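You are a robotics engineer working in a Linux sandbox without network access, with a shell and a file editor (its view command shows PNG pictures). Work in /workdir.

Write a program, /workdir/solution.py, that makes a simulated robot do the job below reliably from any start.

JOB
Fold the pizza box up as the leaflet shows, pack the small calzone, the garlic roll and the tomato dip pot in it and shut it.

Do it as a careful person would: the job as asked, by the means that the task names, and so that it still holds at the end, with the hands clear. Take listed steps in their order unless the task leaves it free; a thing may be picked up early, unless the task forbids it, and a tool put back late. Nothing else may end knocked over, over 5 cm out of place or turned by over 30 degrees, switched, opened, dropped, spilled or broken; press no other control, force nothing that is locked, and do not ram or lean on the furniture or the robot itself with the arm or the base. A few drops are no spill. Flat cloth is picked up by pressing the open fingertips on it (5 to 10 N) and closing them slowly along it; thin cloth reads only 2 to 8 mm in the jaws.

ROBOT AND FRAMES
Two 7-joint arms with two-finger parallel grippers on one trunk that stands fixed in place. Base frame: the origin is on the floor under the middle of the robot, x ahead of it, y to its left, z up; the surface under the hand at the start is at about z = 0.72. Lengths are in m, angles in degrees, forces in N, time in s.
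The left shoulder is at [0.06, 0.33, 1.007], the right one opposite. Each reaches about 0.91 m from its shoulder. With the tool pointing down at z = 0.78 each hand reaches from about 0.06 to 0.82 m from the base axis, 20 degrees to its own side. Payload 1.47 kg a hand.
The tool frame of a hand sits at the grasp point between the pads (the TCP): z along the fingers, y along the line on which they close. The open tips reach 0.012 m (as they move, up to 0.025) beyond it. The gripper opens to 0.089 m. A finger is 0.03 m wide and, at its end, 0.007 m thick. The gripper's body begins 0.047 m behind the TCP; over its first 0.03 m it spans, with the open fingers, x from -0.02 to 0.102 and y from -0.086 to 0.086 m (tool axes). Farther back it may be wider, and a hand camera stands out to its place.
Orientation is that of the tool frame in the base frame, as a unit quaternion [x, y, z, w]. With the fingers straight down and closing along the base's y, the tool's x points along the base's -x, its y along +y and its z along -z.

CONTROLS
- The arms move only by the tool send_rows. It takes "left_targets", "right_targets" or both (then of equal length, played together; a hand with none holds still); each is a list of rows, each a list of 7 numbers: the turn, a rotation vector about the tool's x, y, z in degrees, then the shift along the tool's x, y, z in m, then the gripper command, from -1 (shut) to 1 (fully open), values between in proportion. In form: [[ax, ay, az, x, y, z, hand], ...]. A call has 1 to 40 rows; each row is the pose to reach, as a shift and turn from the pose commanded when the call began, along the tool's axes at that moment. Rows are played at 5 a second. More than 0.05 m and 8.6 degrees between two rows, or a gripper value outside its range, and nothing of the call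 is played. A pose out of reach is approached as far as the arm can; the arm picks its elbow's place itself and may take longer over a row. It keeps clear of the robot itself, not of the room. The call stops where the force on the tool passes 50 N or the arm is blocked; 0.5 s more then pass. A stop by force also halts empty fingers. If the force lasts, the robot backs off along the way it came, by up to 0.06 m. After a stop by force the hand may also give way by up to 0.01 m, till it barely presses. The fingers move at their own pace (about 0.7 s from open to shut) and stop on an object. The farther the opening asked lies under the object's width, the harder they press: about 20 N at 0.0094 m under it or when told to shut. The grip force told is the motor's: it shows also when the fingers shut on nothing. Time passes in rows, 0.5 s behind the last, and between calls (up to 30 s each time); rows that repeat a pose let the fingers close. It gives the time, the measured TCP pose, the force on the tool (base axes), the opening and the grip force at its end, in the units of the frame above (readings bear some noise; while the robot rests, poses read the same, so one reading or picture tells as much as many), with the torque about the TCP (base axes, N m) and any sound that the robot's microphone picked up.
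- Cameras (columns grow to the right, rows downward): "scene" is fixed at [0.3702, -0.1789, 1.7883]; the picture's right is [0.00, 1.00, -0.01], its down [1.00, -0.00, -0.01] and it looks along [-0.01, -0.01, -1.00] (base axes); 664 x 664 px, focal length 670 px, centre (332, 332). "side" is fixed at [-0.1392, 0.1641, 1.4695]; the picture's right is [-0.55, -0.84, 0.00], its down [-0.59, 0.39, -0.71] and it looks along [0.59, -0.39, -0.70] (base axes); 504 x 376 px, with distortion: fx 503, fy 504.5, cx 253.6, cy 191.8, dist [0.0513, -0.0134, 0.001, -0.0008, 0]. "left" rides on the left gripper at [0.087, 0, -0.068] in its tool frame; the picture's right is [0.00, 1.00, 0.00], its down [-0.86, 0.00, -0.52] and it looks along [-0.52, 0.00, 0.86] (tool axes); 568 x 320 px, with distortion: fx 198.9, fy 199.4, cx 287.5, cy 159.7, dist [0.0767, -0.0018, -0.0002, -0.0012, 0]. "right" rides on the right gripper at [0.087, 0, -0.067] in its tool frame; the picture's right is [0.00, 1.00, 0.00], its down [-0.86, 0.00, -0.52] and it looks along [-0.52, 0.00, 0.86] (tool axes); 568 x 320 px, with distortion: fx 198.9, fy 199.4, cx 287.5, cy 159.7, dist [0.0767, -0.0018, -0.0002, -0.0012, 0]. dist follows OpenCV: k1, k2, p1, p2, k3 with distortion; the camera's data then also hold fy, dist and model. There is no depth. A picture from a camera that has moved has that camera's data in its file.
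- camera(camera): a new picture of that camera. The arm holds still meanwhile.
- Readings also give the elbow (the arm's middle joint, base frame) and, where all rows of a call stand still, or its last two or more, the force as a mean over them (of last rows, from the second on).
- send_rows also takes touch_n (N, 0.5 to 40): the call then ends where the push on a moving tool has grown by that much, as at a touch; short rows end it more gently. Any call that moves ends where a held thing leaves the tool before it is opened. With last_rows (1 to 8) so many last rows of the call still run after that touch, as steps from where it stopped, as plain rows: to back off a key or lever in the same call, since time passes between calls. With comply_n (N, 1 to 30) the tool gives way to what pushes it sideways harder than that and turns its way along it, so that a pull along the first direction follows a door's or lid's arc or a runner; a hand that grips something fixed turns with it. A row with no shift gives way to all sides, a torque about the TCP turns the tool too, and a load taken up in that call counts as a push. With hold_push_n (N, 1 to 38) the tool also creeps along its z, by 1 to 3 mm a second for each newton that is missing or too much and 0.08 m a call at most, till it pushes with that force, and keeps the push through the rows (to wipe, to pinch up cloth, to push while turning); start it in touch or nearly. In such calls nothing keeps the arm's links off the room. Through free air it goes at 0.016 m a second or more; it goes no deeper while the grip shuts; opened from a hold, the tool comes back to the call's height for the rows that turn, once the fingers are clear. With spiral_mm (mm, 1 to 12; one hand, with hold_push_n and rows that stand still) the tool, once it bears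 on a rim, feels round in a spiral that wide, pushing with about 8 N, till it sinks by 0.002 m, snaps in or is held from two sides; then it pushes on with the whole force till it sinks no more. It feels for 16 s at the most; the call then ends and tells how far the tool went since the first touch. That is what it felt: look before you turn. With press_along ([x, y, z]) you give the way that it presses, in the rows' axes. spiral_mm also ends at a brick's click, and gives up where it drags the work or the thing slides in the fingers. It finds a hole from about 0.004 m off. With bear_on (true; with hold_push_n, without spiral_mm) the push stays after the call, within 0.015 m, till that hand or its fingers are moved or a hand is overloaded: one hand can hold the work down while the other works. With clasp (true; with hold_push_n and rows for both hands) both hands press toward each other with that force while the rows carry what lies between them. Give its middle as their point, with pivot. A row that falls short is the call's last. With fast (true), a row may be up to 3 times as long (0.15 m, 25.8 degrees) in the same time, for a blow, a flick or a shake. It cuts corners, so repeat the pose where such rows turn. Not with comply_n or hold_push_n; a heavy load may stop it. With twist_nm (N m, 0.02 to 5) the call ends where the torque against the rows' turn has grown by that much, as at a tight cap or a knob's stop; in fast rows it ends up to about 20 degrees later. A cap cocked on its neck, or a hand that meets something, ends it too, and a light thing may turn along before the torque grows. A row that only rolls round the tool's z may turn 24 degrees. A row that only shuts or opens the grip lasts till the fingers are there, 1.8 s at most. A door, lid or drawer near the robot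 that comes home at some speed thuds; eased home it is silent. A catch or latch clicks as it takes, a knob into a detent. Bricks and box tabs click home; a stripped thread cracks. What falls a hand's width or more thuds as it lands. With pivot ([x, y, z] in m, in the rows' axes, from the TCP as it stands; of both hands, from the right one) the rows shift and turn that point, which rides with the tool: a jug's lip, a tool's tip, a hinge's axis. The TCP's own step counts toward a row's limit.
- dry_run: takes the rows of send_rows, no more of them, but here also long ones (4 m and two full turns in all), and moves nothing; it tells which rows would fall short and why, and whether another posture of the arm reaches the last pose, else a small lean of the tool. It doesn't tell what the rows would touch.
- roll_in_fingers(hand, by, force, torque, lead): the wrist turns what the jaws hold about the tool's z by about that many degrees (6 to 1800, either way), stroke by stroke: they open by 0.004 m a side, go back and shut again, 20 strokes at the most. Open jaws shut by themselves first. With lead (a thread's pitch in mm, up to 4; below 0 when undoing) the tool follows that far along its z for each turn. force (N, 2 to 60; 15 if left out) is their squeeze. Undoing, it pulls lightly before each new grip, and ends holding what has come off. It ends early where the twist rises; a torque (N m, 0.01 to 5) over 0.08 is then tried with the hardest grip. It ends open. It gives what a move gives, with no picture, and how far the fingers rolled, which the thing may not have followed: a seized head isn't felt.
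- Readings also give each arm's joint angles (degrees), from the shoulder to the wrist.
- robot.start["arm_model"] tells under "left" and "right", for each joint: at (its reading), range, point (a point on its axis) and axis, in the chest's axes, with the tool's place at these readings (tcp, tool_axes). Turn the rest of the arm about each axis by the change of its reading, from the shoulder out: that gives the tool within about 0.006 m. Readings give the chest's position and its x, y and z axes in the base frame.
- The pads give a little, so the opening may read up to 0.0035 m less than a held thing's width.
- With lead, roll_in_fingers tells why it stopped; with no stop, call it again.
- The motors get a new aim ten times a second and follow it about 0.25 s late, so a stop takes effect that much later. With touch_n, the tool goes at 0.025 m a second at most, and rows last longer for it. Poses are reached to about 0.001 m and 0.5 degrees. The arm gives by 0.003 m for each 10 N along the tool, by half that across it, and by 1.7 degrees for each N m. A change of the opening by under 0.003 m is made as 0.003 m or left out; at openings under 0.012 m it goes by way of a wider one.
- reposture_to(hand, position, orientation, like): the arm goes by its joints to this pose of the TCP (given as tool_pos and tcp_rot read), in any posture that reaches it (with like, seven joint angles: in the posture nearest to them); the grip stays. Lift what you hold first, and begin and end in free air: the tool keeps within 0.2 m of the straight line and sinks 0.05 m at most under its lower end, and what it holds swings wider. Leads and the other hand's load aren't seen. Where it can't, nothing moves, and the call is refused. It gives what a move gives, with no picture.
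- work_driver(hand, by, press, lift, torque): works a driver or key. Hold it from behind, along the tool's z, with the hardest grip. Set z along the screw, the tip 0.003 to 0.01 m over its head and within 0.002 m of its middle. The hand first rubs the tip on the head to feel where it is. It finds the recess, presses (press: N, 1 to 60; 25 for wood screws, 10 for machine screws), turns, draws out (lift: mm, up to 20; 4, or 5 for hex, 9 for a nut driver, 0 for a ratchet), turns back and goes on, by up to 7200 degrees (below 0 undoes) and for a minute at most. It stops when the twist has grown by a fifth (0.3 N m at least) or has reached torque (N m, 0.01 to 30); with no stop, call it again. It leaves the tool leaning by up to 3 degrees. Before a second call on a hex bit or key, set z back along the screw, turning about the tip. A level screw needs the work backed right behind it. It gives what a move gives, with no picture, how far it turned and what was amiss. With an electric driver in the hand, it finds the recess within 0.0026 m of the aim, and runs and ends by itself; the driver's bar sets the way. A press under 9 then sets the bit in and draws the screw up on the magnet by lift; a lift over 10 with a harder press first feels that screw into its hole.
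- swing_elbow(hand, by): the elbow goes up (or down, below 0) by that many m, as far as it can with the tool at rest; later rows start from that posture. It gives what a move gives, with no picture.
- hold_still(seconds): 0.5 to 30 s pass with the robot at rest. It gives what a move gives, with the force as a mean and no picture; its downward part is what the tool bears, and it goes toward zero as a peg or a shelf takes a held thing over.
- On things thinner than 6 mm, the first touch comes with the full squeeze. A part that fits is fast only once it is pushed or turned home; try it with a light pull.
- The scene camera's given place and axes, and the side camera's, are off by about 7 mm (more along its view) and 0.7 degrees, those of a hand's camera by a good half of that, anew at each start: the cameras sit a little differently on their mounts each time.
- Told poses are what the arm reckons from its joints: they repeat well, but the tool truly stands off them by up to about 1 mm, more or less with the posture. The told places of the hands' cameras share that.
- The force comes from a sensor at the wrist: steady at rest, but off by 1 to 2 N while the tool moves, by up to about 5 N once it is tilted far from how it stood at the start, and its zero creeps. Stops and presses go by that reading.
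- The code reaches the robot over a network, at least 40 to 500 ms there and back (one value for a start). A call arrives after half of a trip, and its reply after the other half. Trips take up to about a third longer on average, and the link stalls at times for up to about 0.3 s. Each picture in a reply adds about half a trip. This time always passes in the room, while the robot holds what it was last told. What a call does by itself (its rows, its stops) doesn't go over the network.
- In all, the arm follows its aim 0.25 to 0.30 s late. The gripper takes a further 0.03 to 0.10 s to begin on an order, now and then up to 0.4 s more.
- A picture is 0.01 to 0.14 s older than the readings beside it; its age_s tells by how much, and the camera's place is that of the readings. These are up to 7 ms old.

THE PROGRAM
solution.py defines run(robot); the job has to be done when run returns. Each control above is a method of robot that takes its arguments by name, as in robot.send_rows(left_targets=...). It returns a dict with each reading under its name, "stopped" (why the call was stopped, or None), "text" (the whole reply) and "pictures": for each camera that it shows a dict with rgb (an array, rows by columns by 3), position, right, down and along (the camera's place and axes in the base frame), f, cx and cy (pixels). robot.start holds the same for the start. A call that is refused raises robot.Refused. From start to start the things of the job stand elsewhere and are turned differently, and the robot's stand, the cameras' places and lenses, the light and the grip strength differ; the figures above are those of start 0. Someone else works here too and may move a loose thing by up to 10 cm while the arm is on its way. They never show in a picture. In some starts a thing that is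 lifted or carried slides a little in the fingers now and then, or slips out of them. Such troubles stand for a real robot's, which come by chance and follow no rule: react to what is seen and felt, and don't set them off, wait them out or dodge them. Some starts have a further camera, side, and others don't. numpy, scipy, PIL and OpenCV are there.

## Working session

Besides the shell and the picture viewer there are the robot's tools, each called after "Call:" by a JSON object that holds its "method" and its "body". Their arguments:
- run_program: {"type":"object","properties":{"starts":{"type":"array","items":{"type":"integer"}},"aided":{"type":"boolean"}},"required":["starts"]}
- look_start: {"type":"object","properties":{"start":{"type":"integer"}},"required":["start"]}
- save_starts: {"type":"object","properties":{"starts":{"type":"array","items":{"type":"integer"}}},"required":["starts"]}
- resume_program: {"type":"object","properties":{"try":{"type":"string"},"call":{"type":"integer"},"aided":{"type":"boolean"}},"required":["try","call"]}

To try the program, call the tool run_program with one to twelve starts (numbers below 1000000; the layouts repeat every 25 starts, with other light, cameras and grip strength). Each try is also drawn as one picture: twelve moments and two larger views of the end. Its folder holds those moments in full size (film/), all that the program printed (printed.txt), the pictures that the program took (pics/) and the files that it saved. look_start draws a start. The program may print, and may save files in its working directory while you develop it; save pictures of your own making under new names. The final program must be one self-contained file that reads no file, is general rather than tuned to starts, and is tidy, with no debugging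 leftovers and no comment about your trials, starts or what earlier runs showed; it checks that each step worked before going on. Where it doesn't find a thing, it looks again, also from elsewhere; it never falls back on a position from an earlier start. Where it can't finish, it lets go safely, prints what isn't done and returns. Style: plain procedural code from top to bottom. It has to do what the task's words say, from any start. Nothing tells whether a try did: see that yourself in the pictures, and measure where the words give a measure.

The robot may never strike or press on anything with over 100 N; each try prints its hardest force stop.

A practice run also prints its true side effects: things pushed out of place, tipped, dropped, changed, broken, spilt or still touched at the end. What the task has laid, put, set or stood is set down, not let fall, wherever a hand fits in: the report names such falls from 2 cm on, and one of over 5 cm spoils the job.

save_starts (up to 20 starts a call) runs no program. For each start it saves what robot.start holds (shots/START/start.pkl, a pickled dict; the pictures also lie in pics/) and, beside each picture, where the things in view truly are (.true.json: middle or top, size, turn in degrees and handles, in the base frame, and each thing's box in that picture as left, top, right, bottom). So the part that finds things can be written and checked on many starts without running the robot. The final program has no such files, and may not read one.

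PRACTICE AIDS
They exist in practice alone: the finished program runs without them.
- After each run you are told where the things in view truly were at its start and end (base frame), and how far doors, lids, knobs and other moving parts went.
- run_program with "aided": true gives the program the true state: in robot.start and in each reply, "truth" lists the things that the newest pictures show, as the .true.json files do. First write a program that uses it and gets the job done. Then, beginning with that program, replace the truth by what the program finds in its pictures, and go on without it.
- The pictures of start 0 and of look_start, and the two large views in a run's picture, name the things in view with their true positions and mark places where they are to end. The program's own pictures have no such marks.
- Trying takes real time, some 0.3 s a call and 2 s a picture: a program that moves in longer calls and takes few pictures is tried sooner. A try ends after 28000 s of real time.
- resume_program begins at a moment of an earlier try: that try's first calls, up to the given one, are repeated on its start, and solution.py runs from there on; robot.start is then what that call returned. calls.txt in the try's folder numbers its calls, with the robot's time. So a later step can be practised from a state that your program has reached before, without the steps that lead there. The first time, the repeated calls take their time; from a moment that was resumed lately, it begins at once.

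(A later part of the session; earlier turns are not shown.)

```bash
cd /workdir/src; cat p5_fold.py
```

```text
# ---------------------------------------------------------------- holding and shifting the box


def stand_by(hand):
    """Waits above its own end of the box, where its camera sees the whole of it."""
    if hand == "right" and S["folds"]["back"] > 15:
        travel(hand, tip_pose([0.04, -0.38, 0.26], hand_turn(0), 0.0), 0.28)
    else:
        travel(hand, tip_pose([0.04, SIDE[hand] * 0.22, 0.2], hand_turn(0), 0.0))
    elbow_up(hand)


def withdraw():
    """Takes both hands straight up off the box and back to where they wait."""
    for hand in sorted(SIDE, key=lambda hand: hand in S["release"]):
        let_go(hand)
        rise(hand, 0.14)
    for hand in SIDE:
        stand_by(hand)


def holder_pose(hand, spot, z):
    """Leaning back toward its own side, the hand rests on the lower corner of its shut fingertips."""
    return tip_pose([*spot, z], hand_turn(-90 * SIDE[hand], 30, 90 * SIDE[hand]), 0.0, x=-HALF_FINGER)


def hold_down(hand, spot, push, brace=(0, 0)):
    """Pins the card to the table at a spot, braced against the other hand's push, and finds the box once more."""
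    travel(hand, holder_pose(hand, spot, 0.07))
    for _ in range(3):
        before = to_base([*spot, 0])
        locate()
        if np.linalg.norm(to_base([*spot, 0]) - before) < 0.01:
            break
        travel(hand, holder_pose(hand, spot, 0.07), 0.1)
    move(hand, [holder_pose(hand, spot, CARD + 0.004)] * 2, 0.02)
    rest, S["release"][hand] = force(hand), S[hand]
    move(hand, [holder_pose(hand, spot, CARD - 0.001)], 0.002)
    press_to(hand, [*brace, -push], rest)
    locate()
    if np.linalg.norm(tip_place(hand)[:2] - spot) > 0.035 or force(hand)[2] - rest[2] < 0.7 * push:
        raise Trouble("the box is not held down")


def let_go(hand):
    if hand in S["release"]:
        move(hand, [S["release"].pop(hand)], 0.004)
        rise(hand, 0.12)


def slide_blank(change):
    """Presses both hands' shut fingertips on the card and shifts and turns it by about `change`."""
    spots = {"left": (0, 0.13 if S["folds"]["front"] < 10 else 0.05),
             "right": (np.clip(0.41 - to_base([0, -0.22, 0])[0], 0, 0.07), -0.22)}
    def over(hand, z):
        return tip_pose([*spots[hand], z], hand_turn(0), 0.0)
    for hand in SIDE:
        travel(hand, over(hand, 0.07))
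    locate()
    move_hands({hand: [over(hand, 0.07)] + [over(hand, CARD + 0.004)] * 2 for hand in SIDE}, 0.02)
    rest = {hand: force(hand) for hand in SIDE}
    move_hands({hand: [over(hand, CARD - 0.001)] for hand in SIDE}, 0.002)
    for hand in SIDE:
        press_to(hand, UP * -12, rest[hand])
    goal, stroke = S["box"] + change, change * [1.15, 1.15, 1.5]  # the fingertips slip on the card
    count = int(max(np.linalg.norm(stroke[:2]) / 0.012, abs(stroke[2]) / 3)) + 1
    for _ in range(count):
        ease = {hand: UP * np.clip((force(hand) - rest[hand])[2] - 12, -6, 10) * 0.00015 for hand in SIDE}
        move_hands({hand: [carried(hand, S["box"] + stroke / count, ease[hand])] for hand in SIDE}, 0.004)
        S["box"] = S["box"] + stroke / count
    move_hands({hand: [shifted(hand, UP * z) for z in (0.004, 0.008, 0.07)] for hand in SIDE}, 0.02)
    S["box"] = goal


def pinch_front_wall(x, z):
    """Takes the rolled front wall between the left fingers, their tips at height z."""
    travel("left", tip_pose([x, 0.103, 0.08], hand_turn(0), 0.03), 0.12)
    locate()
    move("left", [tip_pose([x, 0.103, height], hand_turn(0), 0.03) for height in (0.08, z)], 0.02)
    move("left", [shifted("left", np.zeros(3), 0.0)] * 5)


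def drag_tray(change, x=0.0):
    """Draws the box along by its locked front wall."""
    pinch_front_wall(x, 0.033)
    move("left", [carried("left", S["box"] + change)], 0.012)
    S["box"] = S["box"] + change
    move("left", [shifted("left", np.zeros(3), 0.03)] * 3)


def bring_box(x, y):
    """Brings the box to a place, square to the robot."""
    for _ in range(10):
        change = np.array([x, y, 0]) - S["box"]
        if np.all(np.abs(change) < [0.008, 0.012, 2.5]):
            return
        if S["locked"]:
            drag_tray(change)
        else:
            slide_blank(change / max(1, np.linalg.norm(change[:2]) / 0.08, abs(change[2]) / 18))
        for hand in SIDE:
            stand_by(hand)
        locate()
    raise Trouble("the box could not be shifted to a free place")


def make_room(least_x, ahead, span):
    """Shifts the box, if need be, so that the hands work clear of the robot's body and of what stands beyond it."""
    x, y, yaw = S["box"]
    low = max(least_x, S["edge"] + 0.11)
    high = max(min(free_ahead(y + span[0], y + span[1]) - ahead, max(S["home"], 0.425) + 0.02), low + 0.02)
    if not low <= x <= high or abs(y - S["lane"]) > 0.02 or abs(yaw) > 5:
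        bring_box(np.clip(S["home"], low + 0.008, high - 0.008), S["lane"])


def choose_place():
    """The place for the flat blank: between the wall and the serving board, on the table and within reach."""
    ahead = free_ahead(S["wall"], S["wall"] + 0.68)
    S["home"] = min(max(S["edge"] + 0.14, 0.44), max(ahead - 0.255, 0.403))
    S["board"] = free_left(S["home"] - 0.16, S["home"] + 0.16)
    S["lane"] = np.clip(S["board"] - 0.265, S["wall"] + 0.42, S["wall"] + 0.52)


# ---------------------------------------------------------------- folding panels that lie flat

# name: (length from the crease, angle pushed to, least rest angle, holding spot, holding force, brace,
#        least x of the box, room needed beyond the box's middle, the stretch of Y that needs it)
FLAPS = {
    "near wall": (0.048, 158, 88, (0.035, 0.01), 22, (-4, 0), 0.395, 0.16, (-0.2, 0.2)),
    "far wall": (0.048, 158, 88, (-0.035, 0.01), 22, (4, 0), 0.32, 0.245, (-0.1, 0.1)),
    "front": (0.1004, 95, 35, (0, -0.07), 22, (0, 3), 0.32, 0.15, (-0.4, 0.2)),
    "far wing": (0.038, 158, 90, (-0.035, -0.24), 27, (5, 0), 0.32, 0.217, (-0.36, -0.17)),
    "near wing": (0.038, 158, 90, (0.035, -0.24), 27, (-5, 0), 0.43, 0.14, (-0.36, -0.17)),
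    "flap": (0.039, 97, 48, (0, -0.215), 27, (0, -4), 0.36, 0.13, (-0.45, 0.1))}


def flap_pose(name, reach, z, lead=0.0, lift=0.0):
    """The narrow faces of the half-open fingers stand `reach` outside a crease, the second finger's tip at height z.
    The first finger is `lead` nearer to the crease and `lift` higher."""
    _, crease, out, _ = PANELS[name]
    half = 0.0285
    rot = turn(UP, -np.degrees(lead / (2 * half))) * turn(flat(out), -np.degrees(lift / (2 * half))) * hand_turn(out)
    point = np.array([*crease, z]) + flat(out) * reach + flat(out + 90) * half
    return tip_pose(point, rot, 0.05, x=-HALF_FINGER, y=-half)


def feel_card(hand, name):
    """Touches the flat panel with one fingertip; returns how far off the table's told height is."""
    def at(z):
        return flap_pose(name, FLAPS[name][0] - 0.025, z, 0.003, -0.001)
    move(hand, [at(0.06)])
    move(hand, [at(CARD + 0.005)] * 2, 0.02)
    rest = force(hand)
    for z in np.arange(CARD + 0.0015, CARD - 0.005, -0.0005):
        move(hand, [at(z)] * 2, 0.002)
        if (force(hand) - rest)[2] > 1.5:
            table = measured(hand)[0][2] - at(CARD + 0.001)[0][2]
            move(hand, [at(0.008)])
            return table
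    raise Trouble(f"the {name} was not felt")


def catch_edge(hand, name):
    """Lifts a flat panel's edge by friction with one finger and slips the other's tip under it.
    Returns how far inside the edge the hand then aims."""
    length, out, table = FLAPS[name][0], flat(PANELS[name][2]), feel_card(hand, name)
    move(hand, [flap_pose(name, length + 0.011, 0.008, 0.003, -0.001)] * 2, 0.02)
    rest = force(hand)
    move(hand, [flap_pose(name, length + 0.011, table + 0.001, 0.003, -0.001)] * 2, 0.003)
    reach, push, down = length + 0.007, 0.0, 0.0
    for _ in range(20):
        reach -= np.clip((9.5 - push) * 0.0004, 0.0008, 0.003) * (push < 8)
        table += np.clip((down - 1) * 0.0003, 0, 0.001)
        move(hand, [flap_pose(name, reach, table + 0.001, 0.003, -0.001)] * 2)
        push, down = (force(hand) - rest) @ out, (force(hand) - rest)[2]
        if (push >= 8 and down < 2) or reach < length - 0.016:
            break
    if push < 7:
        raise Trouble(f"the edge of the {name} was not felt")
    move(hand, [flap_pose(name, reach - inward, table + 0.0005, lead, lift) for inward, lead, lift in (
        (0, 0.003, 0.002), (0, 0.003, 0.004), (0.0005, 0.003, 0.0055),
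        (0.002, 0.001, 0.0055), (0.004, -0.001, 0.0055), (0.004, -0.004, 0.0055))])
    return length - reach + 0.005


def arc_pose(name, angle, preload):
    """The fingers behind a panel that stands at `angle`: under its edge at first, on its back past upright."""
    length, (c, s, _) = FLAPS[name][0], flat(angle)
    slant = np.interp(angle, [25, 50], [1, 0])
    if angle <= 90:
        reach = length * c - np.interp(angle, [25, 60], [preload, 0.002])
        z = max(length * s - np.interp(angle, [20, 50, 90], [0.005, 0.005, 0.011]), 0.0015)
    else:
        r = length - np.interp(angle, [90, 140], [0.011, 0.008])
        reach, z = r * c - 0.002 * s, r * s + 0.002 * c
    return flap_pose(name, reach, z, -0.004 * slant, 0.003 * slant)


def sweep_flap(hand, name, angle):
    """Pushes a panel round its crease to `angle`, well past where it is to stay, and lets the crease set."""
    length, first = FLAPS[name][0], min(S["folds"][name], 50)
    if first < 6:
        first, preload = np.degrees(0.01 / length), catch_edge(hand, name)
    else:
        preload = 0.005
        pos, rot, opening = arc_pose(name, first, preload)
        outside = pos + box_turn().apply(flat(PANELS[name][2]) * 0.02)
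        move(hand, [(outside + UP * 0.06, rot, opening), (outside, rot, opening)], 0.02)
    for part in np.array_split(np.arange(first, 58, np.degrees(0.0034 / length)), 2):
        move(hand, [arc_pose(name, a, preload) for a in part] or [S[hand]], 0.006)
        if force(hand) @ flat(PANELS[name][2]) > 24:
            move(hand, [shifted(hand, flat(PANELS[name][2]) * 0.02)], 0.005)
            raise Trouble(f"the {name} jams against the fingers")
    move(hand, [arc_pose(name, a, preload) for a in [*range(60, min(angle, 130), 5), *np.arange(130, angle), angle]])
    dwell(4)
    for _ in range(3 if angle > 120 else 0):
        high = measured(hand)[0][2] - arc_pose(name, angle, preload)[0][2] - 0.0035
        if high < 0.001 or np.linalg.norm(force(hand)) > 25:
            break
        move(hand, [shifted(hand, -UP * min(high, 0.003))])
        dwell(4)
    dwell(2)
    move(hand, [arc_pose(name, a, preload) for a in range(angle - 10, 39, -10)])


def fold_flap(name):
    """One hand holds the box down and the other folds a panel up."""
    length, angle, least, spot, push, brace, *room = FLAPS[name]
    hand = "left" if name == "front" else "right"
    for attempt in range(4):
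        try:
            make_room(*room)
            travel(hand, flap_pose(name, length, 0.17))
            hold_down(OTHER[hand], spot, push, brace)
            sweep_flap(hand, name, angle + min(attempt, 2))
            travel(hand, flap_pose(name, length, 0.17))
            S["folds"][name] = 0.6 * angle
            locate(name, *[ear for ear in EARS if PANELS[ear][0] == name])
            let_go(OTHER[hand])
            stand_by(OTHER[hand])
            stand_by(hand)
        except Trouble as trouble:
            recover(trouble, name)
        if S["folds"][name] >= least - attempt:
            return
    raise Trouble(f"the {name} does not stay up")


def recover(trouble, *changed):
    print("Starting the step again:", trouble)
    withdraw()
    locate(*changed)


# ---------------------------------------------------------------- the ears and the front wall

# name: (side in X, end in Y, least x of the box, room needed beyond its middle, the stretch of Y that needs it)
EARS = {"far back ear": (1, -1, 0.32, 0.225, (-0.25, -0.03)), "far front ear": (1, 1, 0.32, 0.225, (0.03, 0.2)),
        "near front ear": (-1, 1, 0.34, 0.15, (-0.4, 0.2)), "near back ear": (-1, -1, 0.415, 0.145, (-0.4, 0.2))}


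def ear_pose(name, angle, z=0.009):
    """The shut fingers behind an ear that has come `angle` round its upright crease, leading with one corner."""
    side, end = EARS[name][:2]
    lean = 16 if end > 0 else 22 if side > 0 else np.interp(angle, [-20, 20, 70], [-10, 0, 20])
    rot = hand_turn(0, lean, 90 * end)
    corners = rot.apply([[x, y, 0] for x in (-HALF_FINGER, HALF_FINGER) for y in (-0.007, 0.007)])
    c, s, _ = flat(angle)
    along, out = np.array([-side * s, end * c, 0]), np.array([side * c, end * s, 0])
    weight = np.exp(-(corners @ out) / 0.003)
    lead = weight @ corners / weight.sum()
    place = along * (0.039 - lead @ along) + out * (0.0015 - (corners @ out).min())
    return tip_pose(place + [side * 0.103, end * 0.1032, z], rot, 0.0)


def fold_ear(name):
    side, end, *room = EARS[name]
    hand = "left" if end > 0 else "right"
    for attempt in range(4):
        try:
            make_room(*room)
            hold_down(OTHER[hand], (0, -0.07 if end > 0 else 0.065), 20)
            angle = 150 + 3 * attempt
            travel(hand, ear_pose(name, -90, 0.08))
            move(hand, [ear_pose(name, a) for a in [*range(-90, 31, 15), *np.linspace(40, angle, 12)]], 0.02)
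            dwell(6)
            move(hand, [ear_pose(name, a) for a in range(angle - 10, 59, -20)] + [ear_pose(name, 60, 0.09)], 0.02)
            stand_by(hand)
            S["folds"][name] = 0.6 * angle
            locate(name)
            let_go(OTHER[hand])
            stand_by(OTHER[hand])
        except Trouble as trouble:
            recover(trouble, name)
        if S["folds"][name] >= 80:
            return
    raise Trouble(f"the {name} does not stay in")


def roll_pose(angle):
    """The shut fingertips bear on the inner wall, which stands `angle` past upright on the raised front wall."""
    top = flat(min(angle * 0.6, 90))
    hinge = np.array([0.1066 - 0.0066 * top[1], 0.0496 + 0.0066 * top[0]])
    c, s, _ = flat(angle)
    twist = np.interp(angle, [105, 150], [0, 90])
    depth = flat(twist) @ [0.007, HALF_FINGER, 0]
    reach, depth = (0.036, -depth) if angle <= 90 else (np.interp(angle, [90, 120, 155], [0.026, 0.036, 0.047]), depth)
    y, z = hinge + reach * np.array([-s, c]) + 0.0015 * np.array([c, s])
    y += np.interp(angle, [30, 60, 120, 160], [0, 0.007, 0.007, 0])
    return tip_pose([0, y - depth, max(z, CARD + 0.0015)], hand_turn(twist), 0.0)


def roll_inner_wall(most_force):
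    """Rolls the inner wall over the ears and pushes its foot on until the tabs are over their slots."""
    move("left", [tip_pose([0, 0.22, z], hand_turn(0), 0.0) for z in (0.2, 0.06)], 0.03)
    rest = force("left")
    move("left", [tip_pose([0, y, z], hand_turn(0), 0.0) for y, z in ((0.19, 0.06), (0.15, 0.075), (0.125, 0.085))]
         + [roll_pose(10)], 0.008)
    move("left", [roll_pose(a) for a in [*range(15, 106, 6), *np.arange(112.5, 166, 7.5)]], 0.004)
    for _ in range(18):
        move("left", [shifted("left", [0, 0.003, 0])] * 2)
        push, y = (rest - force("left"))[1], tip_place("left")[1]
        if push > most_force or y > 0.092 or (y > 0.085 and push > most_force - 4):
            break
    dwell(2)
    move_hands({"left": [shifted("left", [0, -0.004 * i, 0]) for i in range(1, 13)],
                "right": [shifted("right", UP * 0.0005 * i) for i in range(1, 5)]})
    rise("left", 0.1)


def seat_tabs():
    """Pinches the wall's foot, which brings the tabs over their slots, and presses them home from above."""
    def on_top(z):
        return tip_pose([0, 0.1025, z], hand_turn(-90), 0.0)
    pinch_front_wall(0, 0.007)
    move("left", [shifted("left", np.zeros(3), 0.03)] * 3)
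    travel("left", on_top(0.08), 0.1)
    locate()
    move("left", [on_top(0.058)] * 2, 0.01)
    rest = force("left")
    for z in np.arange(0.052, 0.03, -0.002):
        move("left", [on_top(z)] * 3)
        if (force("left") - rest)[2] > 22:
            break
    move("left", [on_top(0.07)], 0.004)


def front_wall_is_rolled():
    travel("left", tip_pose([0, 0.06, 0.17], hand_turn(-90), 0.0))
    S["folds"].update(LOCKED)
    locate("front", "top", "inner")
    return S["folds"]["front"] > 83 and S["folds"]["front"] + S["folds"]["top"] + S["folds"]["inner"] > 258


def lock_front_wall():
    """The step has worked when the inner wall is seen to stand and both tabs have been heard to click."""
    rolled, clicks = False, S["clicks"]
    for attempt in range(5):
        try:
            if not rolled:
                make_room(*FLAPS["front"][6:])
                hold_down("right", (0, -0.07), 36, (0, -5))
                roll_inner_wall(27 + attempt)
                let_go("right")
                stand_by("right")
            rolled = front_wall_is_rolled()
            if rolled:
                S["folds"].update(LOCKED)
                seat_tabs()
                rolled = front_wall_is_rolled()
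            stand_by("left")
        except Trouble as trouble:
            recover(trouble, "front", "top", "inner")
        if rolled and S["clicks"] >= clicks + 2:
            S["folds"].update(LOCKED)
            S["locked"] = True
            return
    raise Trouble("the front wall's tabs did not lock")


# ---------------------------------------------------------------- the lid


def lid_place(angle, along, outside=0.0):
    """A point of the lid (box frame) when the lid has come `angle` round from lying open."""
    wall, lid = flat(angle - max(min(angle * 0.35, 16), angle - 90)), flat(angle)
    hinge = np.array([0, -0.1065 - 0.048 * wall[0], 0.0015 + 0.048 * wall[1]])
    return hinge + along * np.array([0, -lid[0], lid[1]]) + outside * np.array([0, -lid[1], -lid[0]])


def flap_grip(angle, opening):
    return tip_pose(lid_place(angle, 0.2005, -0.016), hand_turn(0, angle + 12, 90), 0.003)[:2] + (opening,)


def lid_push(y, z, lean):
    """The leading corners of the half-open fingertips, which lean back from the lid."""
    return tip_pose([0, y, z], hand_turn(-90, lean, -90), 0.05, x=-HALF_FINGER)


def lift_lid():
    """Lifts the lid by its flap, which starts the back wall's crease, and lets it down again."""
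    pos, rot, opening = flap_grip(0, 0.07)
    move("right", [(pos + UP * 0.05, rot, opening)])
    move("right", [flap_grip(0, 0.07)], 0.02)
    move("right", [flap_grip(0, 0.0)] * 4)
    if S["reply"]["right_width"] < 0.0015:
        raise Trouble("the lid's flap is not in the fingers")
    move("right", [flap_grip(a, 0.0) for a in range(5, 56, 5)], 0.02)
    dwell(4)
    move("right", [flap_grip(a, 0.0) for a in range(50, 14, -5)] + [flap_grip(15, 0.07)] * 3, 0.02)
    move("right", [(S["right"][0] + S["right"][1].apply([0, 0, -0.05]), *S["right"][1:])], 0.02)


def push_back_wall_up():
    """Pushes the lid up from its far edge, then lower down until the back wall stands."""
    def arc(angle, back=0.0, up=0.0):
        c, s, _ = flat(angle) * 0.253
        return lid_push(-0.1065 - c - back, max(s - np.interp(angle, [15, 40], [0.025, 0.04]), 0.008) + up, 0)
    travel("right", arc(6, 0.03, 0.08))
    move("right", [arc(6, 0.03)], 0.02)
    move("right", [arc(a) for a in range(12, 62, 4)] + [lid_push(*place) for place in (
        (-0.2135, 0.18, 0), (-0.18, 0.185, 20), (-0.162, 0.15, 36), (-0.14, 0.066, 40), (-0.105, 0.067, 40))], 0.01)
    dwell(5)
    move("right", [lid_push(*place) for place in ((-0.15, 0.06, 40), (-0.2, 0.07, 30), (-0.32, 0.1, 0))], 0.01)


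def raise_lid():
    for _ in range(3):
        try:
            make_room(*FLAPS["flap"][6:])
            travel("right", tip_pose([0, -0.38, 0.2], hand_turn(0), 0.07))
            hold_down("left", (0, 0.045), 22)
            if S["folds"]["back"] + S["folds"]["lid"] < 6:
                lift_lid()
            S["folds"].update(back=38, lid=0)
            push_back_wall_up()
            withdraw()
            locate("back")
        except Trouble as trouble:
            recover(trouble, "back")
        if S["folds"]["back"] > 22:
            return
    raise Trouble("the back wall does not stay up")
```

```bash
cd /workdir/src; cat p4_look.py p7_shut.py p8_run.py zdev.py mk.py; cat x/e2.py; cat ../dev/lg.sh
```

```text
# ---------------------------------------------------------------- looking


def look(*cameras):
    return [make_view(camera, S["robot"].camera(camera=camera)["pictures"][camera]) for camera in cameras]


def survey():
    """Looks at the table from several sides, finds the flat blank and learns how the cameras sit on their mounts."""
    for dx, dy in ((0, 0), (0.07, 0.06), (-0.02, 0.1)):
        def above(x, y):
            return np.array([x + dx, y + dy, TABLE_Z + 0.33])
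        reposture("left", above(0.36, 0.30), hand_turn(90))
        left = look("left")
        reposture("right", above(0.50, -0.30), hand_turn(0))
        right = look("right")
        for x, y, heading in ((0.50, -0.08, 0), (0.45, -0.12, 90), (0.33, -0.28, 180)):
            travel("right", (above(x, y), hand_turn(heading), FULL_OPEN))
            right += look("right")
        scene = look("scene")
        travel("left", (above(0.50, 0.03), hand_turn(0), FULL_OPEN))
        views = left + look("left") + right + scene
        S["box"], S["mount"] = np.array([0.45, -0.13, 0.0]), {camera: np.zeros(6) for camera in S["mount"]}
        search_box([right[0], right[-1]] + scene, (0.2, 0.25), range(-50, 51, 5))
        if fit_box(views, {}, (12, 8, 4, 3, 3), calibrate=True)[0] > 0.55:
            map_table(views)
            return
    raise Trouble("the flat box was not found")


def map_table(views):
    """Notes the table's near edge, the wall at its right end, and the places where something stands on it."""
    xs, ys = np.arange(0.1, 1.0, 0.005), np.arange(-0.9, 0.45, 0.005)
    grid = table_grid(xs, ys)
    votes = sum(likeness(view, sample(view, slopes(view, grid)))[..., TABLE] > 0.7 for view in views)
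    sure = cv2.morphologyEx((votes >= 2).astype(np.uint8), cv2.MORPH_OPEN, np.ones((5, 5), np.uint8))
    S["edge"] = np.percentile(xs[sure.argmax(0)][sure.any(0)], 15)
    S["wall"] = np.percentile(ys[sure.argmax(1)][sure.any(1)], 15)
    zenith = to_base(UP * 100)
    card = cast(zenith, grid.reshape(-1, 3) - zenith, panel_frames(S["box"], S["folds"]))[2] >= 0
    free = (votes > 0) | cv2.dilate(card.reshape(votes.shape).astype(np.uint8), np.ones((3, 3), np.uint8))
    taken = cv2.morphologyEx(1 - free.astype(np.uint8), cv2.MORPH_OPEN, np.ones((7, 7), np.uint8))
    S["taken"] = grid[taken > 0][:, :2]


def free_ahead(y_from, y_to):
    """How far from the robot the table is clear, over a stretch of y."""
    x, y = S["taken"].T
    return x[(x > S["edge"] + 0.25) & (y > max(y_from, S["wall"] + 0.06)) & (y < y_to)].min(initial=1.0)


def free_left(x_from, x_to):
    """How far to the left the table is clear, over a stretch of x."""
    x, y = S["taken"].T
    return y[(x > max(x_from, S["edge"] + 0.02)) & (x < x_to) & (y > S["wall"] + 0.6)].min(initial=0.45)


def locate(*changed):
    """Finds the box's place and folds anew; `changed` names the folds that may have come far from the known ones."""
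    known = S["box"], S["folds"]
    loose = {name: 6 for name, angle in S["folds"].items()
             if (abs(angle) > 3 or name in changed) and not (S["locked"] and name in LOCKED)}
    for glance in ([0.03, 0, 0.03], [-0.06, 0, 0.02], [0.03, 0, 0.02], None):
        views = [view for view in look("scene", "left", "right") if view["origin"][2] > TABLE_Z + 0.1]
        fits = []
        for widely in (False, True):
            S["box"], S["folds"] = known[0], dict(known[1])
            if widely:
                search_box(views, (0.11, 0.11), known[0][2] + np.arange(-24, 25, 4))
            for name in changed:
                scan_fold(views, name, np.arange(-44, 125, 4))
            share, place_doubt, turn_doubt = fit_box(views, loose, (10, 6, 4, 3))
            fits.append((share * (place_doubt < 0.001 and turn_doubt < 0.5), S["box"], S["folds"]))
            if fits[0][0] > 0.72:
                break
        share, S["box"], S["folds"] = max(fits, key=lambda fit: fit[0])
        if share > 0.42:
            return views
        S["box"], S["folds"] = known
        for hand in SIDE:
            if glance and S[hand][0][2] > TABLE_Z + 0.18:
                move(hand, [shifted(hand, glance)])
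    raise Trouble("the box was not recognised in the pictures")


# ---------------------------------------------------------------- shutting the box


def guide_pose(y, z, lean):
    """The left fingertips' corners before the front wall, the hand leaning away from the lid."""
    return tip_pose([0, y, z], hand_turn(90, lean, 90), 0.05, x=-HALF_FINGER)


def lid_pose(angle, outside=0.0015):
    """The right hand's leading fingertip near the lid's free edge."""
    return tip_pose(lid_place(angle, 0.175, outside), hand_turn(0, 22, -90), 0.08, y=-0.047)


def straddle_pose(slope, y):
    """One finger behind the back wall at y, the other on the lid, which stands `slope` above level."""
    ahead, above, _ = flat(22) * 0.08
    z = 0.051 + (ahead - 0.0015) * np.tan(np.radians(slope)) - above
    return tip_pose([0, y, z], hand_turn(0, 22, -90), 0.08, y=0.04)


def bring_lid_over():
    """The left hand stops the box from sliding while the right one pushes the lid nearly down."""
    first = min(S["folds"]["back"] + S["folds"]["lid"], 110)
    travel("left", guide_pose(0.17, 0.15, 40))
    pos, rot, opening = lid_pose(first)
    travel("right", (pos + box_turn().apply([0, -0.07, 0]), rot, opening), 0.28)
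    locate()
    S["release"]["left"] = guide_pose(0.165, 0.08, 10)
    move("left", [guide_pose(0.15, 0.07, 40), guide_pose(0.13, 0.043, 40), guide_pose(0.11, 0.043, 40)], 0.01)
    move("right", [lid_pose(a) for a in np.arange(first - 8, 113, 3)], 0.012)
    move("right", [straddle_pose(*place) for place in (
        (58, -0.135), (50, -0.125), (42, -0.118), (34, -0.114), (26, -0.113), (20, -0.113), (15, -0.113))], 0.004)
    move("right", [straddle_pose(15, -0.107)], 0.002)


def tuck_flap():
    """The left hand pushes the flap in behind the front wall while the right one lowers the lid."""
    move("left", [guide_pose(0.135, 0.045, 40), guide_pose(0.15, 0.054, 10)], 0.01)
    move("left", [guide_pose(0.125, 0.054, 10), guide_pose(0.09, 0.054, 10)], 0.003)
    move("right", [straddle_pose(slope, -0.107) for slope in range(14, 5, -1)])
    move("left", [guide_pose(0.11, 0.057, 10), S["release"].pop("left")], 0.005)
    move("right", [straddle_pose(slope, -0.107) for slope in range(5, -2, -1)])
    dwell(5)
    move("right", [shifted("right", [0, -0.01, 0.02]), shifted("right", [0, -0.02, 0.1])], 0.005)


def shut_lid():
    for _ in range(3):
        try:
            bring_lid_over()
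            tuck_flap()
            withdraw()
            dwell(10)
            S["folds"].update(back=89, lid=90, flap=88)
            locate("lid", "back")
        except Trouble as trouble:
            let_go("left")
            S["folds"].update(back=49, lid=42)
            recover(trouble, "back", "lid", "flap")
        if S["folds"]["back"] + S["folds"]["lid"] > 175:
            return
    raise Trouble("the lid does not stay shut")


# ---------------------------------------------------------------- the job


def begin(robot):
    S.update(robot=robot, reply=robot.start, carrying=False, locked=False, clicks=0, food={}, release={}, box=np.zeros(3),
             folds={name: 0.0 for name in PANELS}, mount={camera: np.zeros(6) for camera in ("scene", *SIDE)})
    for hand in SIDE:
        S[hand] = (*measured(hand), robot.start[hand + "_width"])


def find_box():
    survey()
    choose_place()
    for hand in SIDE:
        stand_by(hand)


def fold_side_walls():
    fold_flap("near wall")
    fold_flap("far wall")


def fold_ears():
    for name in EARS:
        fold_ear(name)


def raise_front_wall():
    fold_flap("front")


def fold_lid_edges():
    S["home"], S["lane"] = max(S["edge"] + 0.12, 0.438), min(S["board"] - 0.135, S["wall"] + 0.66)
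    for name in ("far wing", "near wing", "flap"):
        fold_flap(name)


STEPS = [(find_box, "find the box"), (fold_side_walls, "fold the side walls up"), (fold_ears, "fold the ears in"),
         (raise_front_wall, "fold the front wall up"), (lock_front_wall, "roll the inner wall into its slots"),
         (fold_lid_edges, "fold the lid's wings and flap up"), (raise_lid, "raise the back wall and the lid"),
         (pack_food, "pack the food"), (shut_lid, "shut the lid")]


def give_up():
    """Sets down what is held and takes the hands clear."""
    try:
        release_food()
        withdraw()
    except (Trouble, S["robot"].Refused) as trouble:
        print("The hands are not clear:", trouble)


def run(robot):
    begin(robot)
    for number, (step, _) in enumerate(STEPS):
        try:
            step()
        except (Trouble, robot.Refused) as trouble:
            print(f"Stopped: {trouble}. Not done:", "; ".join(what for _, what in STEPS[number:]))
            give_up()
            return
    print("The box is folded, packed and shut.")


# ======== development overlay
import pickle, sys, traceback, time
from scipy.optimize import least_squares
np.set_printoptions(precision=4, suppress=True, linewidth=200)
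T = {}; LAST = {}; D = {'call': 0, 'seen': set(), 'shots': [], 'elbow': 0, 'fmax': 0, 'err': [0, 0, 0]}; LOG = open('log.txt', 'w')
TN = {'front': 'front wall', 'top': 'wall top', 'inner': 'inner wall', 'back': 'back wall', 'lid': 'lid', 'flap': 'lid flap'}
for a, b in (('far', 'left'), ('near', 'right')):
    TN.update({a + ' wall': b + ' side', a + ' front ear': b + ' front ear', a + ' back ear': b + ' back ear', a + ' wing': b + ' lid wing'})
PIV = {'front': (0, .1066), 'back': (0, -.1065), 'far wall': (.1015, 0), 'near wall': (-.1015, 0), 'top': (0, .1547), 'inner': (0, .1613), 'lid': (0, -.1545), 'flap': (0, -.358)}
def log(*a): print(D['call'], *a, file=LOG, flush=True)
def print(*a, **k):
    if 'file' not in k: log('PRINT', *a); a = (D['call'], *a)
    __import__('builtins').print(*a, **k)
def short(n): return ''.join(w[0] for w in n.replace('wing','W').split()) if ' ' in n else n
def tfolds(): return {**{n: T.get('pizza box ' + t, {}).get('now', 0) for n, t in TN.items()}, 'far tab': 0, 'near tab': 0, 'base': 0}
def angles():
    f = tfolds(); ch = [n for n in f if abs(f[n] - LAST.get(n, 0)) > .9]; LAST.update({n: f[n] for n in ch})
    return ' '.join(f'{short(n)}={f[n]:.0f}' for n in ch)
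def tbox():
    folds = tfolds(); b = T['pizza box']; box = np.array([*b['centre'][:2], wrap(b['yaw'] - 180)])
    use = [n for n in PIV if 'pizza box ' + TN[n] in D['seen']]; w = 1 if 'pizza box' in D['seen'] else .001
    def res(p):
        fr = panel_frames(p, folds); r = [w * (p[2] - box[2]) * .001, *(w * (p[:2] - box[:2]))]
        for n in use: r += list((fr[n][0] @ [*PIV[n], .0015] + fr[n][1] - T['pizza box ' + TN[n]]['pivot'])[:2])
        return np.array(r) * 1000
    return least_squares(res, box, x_scale=[.001, .001, .1]).x
def caller():
    st = [f for f in traceback.extract_stack()[:-2] if f.name not in ('call', 'move', 'move_hands', 'dwell', '<listcomp>')]
    return st[-2].name + '>' + st[-1].name
class Spy:
    def __init__(self, robot): self.r = robot; self.start = robot.start; self.Refused = robot.Refused; self.note(robot.start)
    def note(self, r):
        for x in r.get('truth') or []: T[x['name']] = x; D['seen'].add(x['name'])
    def __getattr__(self, name):
        def call(**k):
            D['call'] += 1
            if name != 'camera': D['seen'] = set()
            r = getattr(self.r, name)(**k)
            if name != 'hold_still': self.note(r)
            if name == 'camera':
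                p = r['pictures'][k['camera']]
                D['shots'].append(dict(name=k['camera'], call=D['call'], pic={**p, 'rgb': cv2.imencode('.jpg', np.ascontiguousarray(p['rgb']), [1, 97, cv2.IMWRITE_JPEG_SAMPLING_FACTOR, cv2.IMWRITE_JPEG_SAMPLING_FACTOR_444])[1]},
                                       reply={a: b for a, b in S['reply'].items() if a not in ('pictures', 'text', 'truth', 'arm_model')}))
                return r
            if name == 'dry_run': return r
            old, S['reply'] = S['reply'], r; s = ''
            for h in SIDE:
                F = force(h); D['fmax'] = max(D['fmax'], np.linalg.norm(F))
                if h + '_targets' in k or k.get('hand') == h or abs(F).max() > 4:
                    s += f" {h[0]}{'*' if h + '_targets' in k else ''}{(tip_place(h) * 1000).round(1)} F{F.round(1)} w{r[h + '_width'] * 1000:.1f}" + (f" g{r[h + '_finger_force']:.1f}" if r[h + '_finger_force'] > .3 else '')
                    if 'travel' in caller() or 'elbow' in caller() or 'fold_ear' in caller(): s += f" j{np.round(r[h + '_joint angles']).astype(int)}"
            S['reply'] = old; D['elbow'] = min(D['elbow'], r['right_elbow'][1])
            log(caller(), s, angles())
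            for l in r['text'].split('\n'):
                if not l.startswith(('stops so far', 'time_s', 'left_', 'right_', 'chest', 'left joints', 'right joints', 'truth', 'taken')) and 'changed by as much' not in l and 'hardest press' not in l: log('   !', l[:230])
            return r
        return call
def state(): return {k: v for k, v in S.items() if k not in ('robot', 'reply')}
_locate, _fit, _survey = locate, fit_box, survey
def fit_box(*a, **k):
    r = _fit(*a, **k); D['fits'].append(round(float(r[0]), 2)); return r
def judged(fn, tag):
    def inner(*a):
        before = pickle.dumps(state()); D['shots'] = []; D['fits'] = []; t = time.process_time()
        try: return fn(*a)
        finally:
            rec = dict(args=a, before=pickle.loads(before), after=state(), shots=D['shots'], T=dict(T), seen=set(D['seen']))
            s = ''
            if 'pizza box' in T:
                tb, tf = tbox(), tfolds(); e = (S['box'] - tb) * [1000, 1000, 1]; rec.update(box=tb, folds=tf)
                s = f'err{e.round(1)} ' + ' '.join(f'{short(n)}:{S["folds"][n]:.0f}/{tf[n]:.0f}' for n in TN if abs(S['folds'][n] - tf[n]) > 2.5 or n in a)
                D['err'] = np.maximum(D['err'], abs(e))
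            else: s = ' '.join(f'{short(n)}:{S["folds"][n]:.0f}' for n in a)
            log('  ' + tag, S['box'].round(3), D['fits'], s, f'{time.process_time() - t:.1f}s')
            pickle.dump(rec, open(f"L{D['call']:04d}.pkl", 'wb'))
    return inner
locate, survey = judged(_locate, 'LOCATE'), judged(_survey, 'SURVEY')
def staged(step):
    def inner():
        pickle.dump(dict(S=state(), call=D['call'], T=T), open(f'state_{step.__name__}.pkl', 'wb')); log('=====', step.__name__)
        D.update(elbow=0, fmax=0, err=[0, 0, 0]); n = D['call']
        try: step()
        finally:
            ch = tfolds() if T else S['folds']
            log('#####', f"{n} {step.__name__[-10:]} {S['box'].round(3)} e{np.round(D['err'], 1)} el{D['elbow'] - S.get('wall', 0):.2f}",
                  ' '.join(f'{short(k)}={ch[k]:.0f}' for k in TN if abs(ch[k] - D.get('shown', {}).get(k, 0)) > 2)); D['shown'] = dict(ch)
    return inner
_begin = begin
def begin(robot):
    global STEPS
    spy = Spy(robot); _begin(spy)
    names = [s.__name__ for s, _ in STEPS]
    if RESUME:
        st = pickle.loads(RESUME); S.update(st['S']); D['call'] = st['call']; T.update({**st['T'], **T}); D['shown'] = tfolds()
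    STEPS = [(staged(s), w) for s, w in STEPS[names.index(FIRST) if FIRST else 0: names.index(LASTSTEP) + 1 if LASTSTEP else None]]
_spot = spot_food
def spot_food(view, name, around, reach, support):
    r = _spot(view, name, around, reach, support); s = ''
    t = T.get({'calzone': 'small calzone', 'dip pot': 'tomato dip pot'}.get(name, name))
    if t: s = f"err{((np.array(r[1:3]) - t['centre'][:2]) * 1000).round(0)} z{t['centre'][2] - TABLE_Z:.3f} yaw{t['yaw']} tilt{t.get('tilt')}"
    log('  SPOT', name, f'{r[0]:.2f}', np.round(r[1:], 3), support, s)
    if D['shots']: pickle.dump(dict(name=name, around=around, reach=reach, support=support, shot=D['shots'][-1], S=state(), T=dict(T)), open(f"F{D['call']:04d}.pkl", 'wb'))
    return r
#!/usr/bin/env python3
"""mk.py [dev [to=STEP] [from=RUN:STEP]]"""
import sys,glob,pickle,os
os.chdir('/workdir/src')
s=''.join(open(f).read() for f in sorted(glob.glob('p[0-9]*.py')))
if 'dev' in sys.argv:
    o=dict(a.split('=') for a in sys.argv if '=' in a); res=first=None
    if 'from' in o:
        run,first=o['from'].split(':'); res=open(f'/workdir/runs/{run}/state_{first}.pkl','rb').read(); print('resume',run,'call',pickle.loads(res)['call'])
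    s+=open('zdev.py').read()+f"RESUME={res!r}\nFIRST={first!r}\nLASTSTEP={o.get('to')!r}\n"
    if 'extra' in o: s+=open(o['extra']).read()
open('/workdir/solution.py','w').write(s); compile(s,'s','exec'); print(len(s.split('\n')),'lines')
DROPS={'calzone':[.125,.11,.10,.09,.075,.06],'garlic roll':[.115,.10,.085],'dip pot':[.115,.10,.085]}
exec(__import__('inspect').getsource(pack).replace('range(10)','range(40)')) if 0 else None
_carry=carry_to
def carry_to(name, spot):
    if DROPS[name]:
        y=DROPS[name].pop(0); locate()
        move("left", [food_pose(to_base([spot[0], y, 0]), CARRY_HEIGHT, S['box'][2]-20*np.sign(spot[0]), S["left"][2])], 0.015)
        S['carrying']=False; move('left',[shifted('left',np.zeros(3),.062)]*3); rise('left',.2); look('left')
        t=T[{'calzone': 'small calzone', 'dip pot': 'tomato dip pot'}.get(name, name)]
        raise Trouble(f"drop {name} {y} -> {(to_box(t['centre'])*1000).round()} yaw {t['yaw']} tilt {t.get('tilt')}")
    _carry(name, spot)
_free=free_food
def free_food(name):
    print('free', name, box_place(S['food'][name]).round(3)); _free(name)
#!/bin/bash
# lg.sh RUN FROM TO [grep -v pattern]
awk -v a=$2 -v b=$3 '$1>=a && $1<=b' /workdir/runs/$1*/log.txt | grep -vE "${4:-press_to}" | sed -E 's/ (l|r)\[[^]]*\] F(\[[^]]*\]) w0.0 g[0-9.]*/ H\2/; s/ w0.0 g[0-9.]*//; s/\[ +/[/g; s/ +/ /g; s/^([0-9]+) [a-z_<>]*>/\1 /' | cut -c1-${W:-170}
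```

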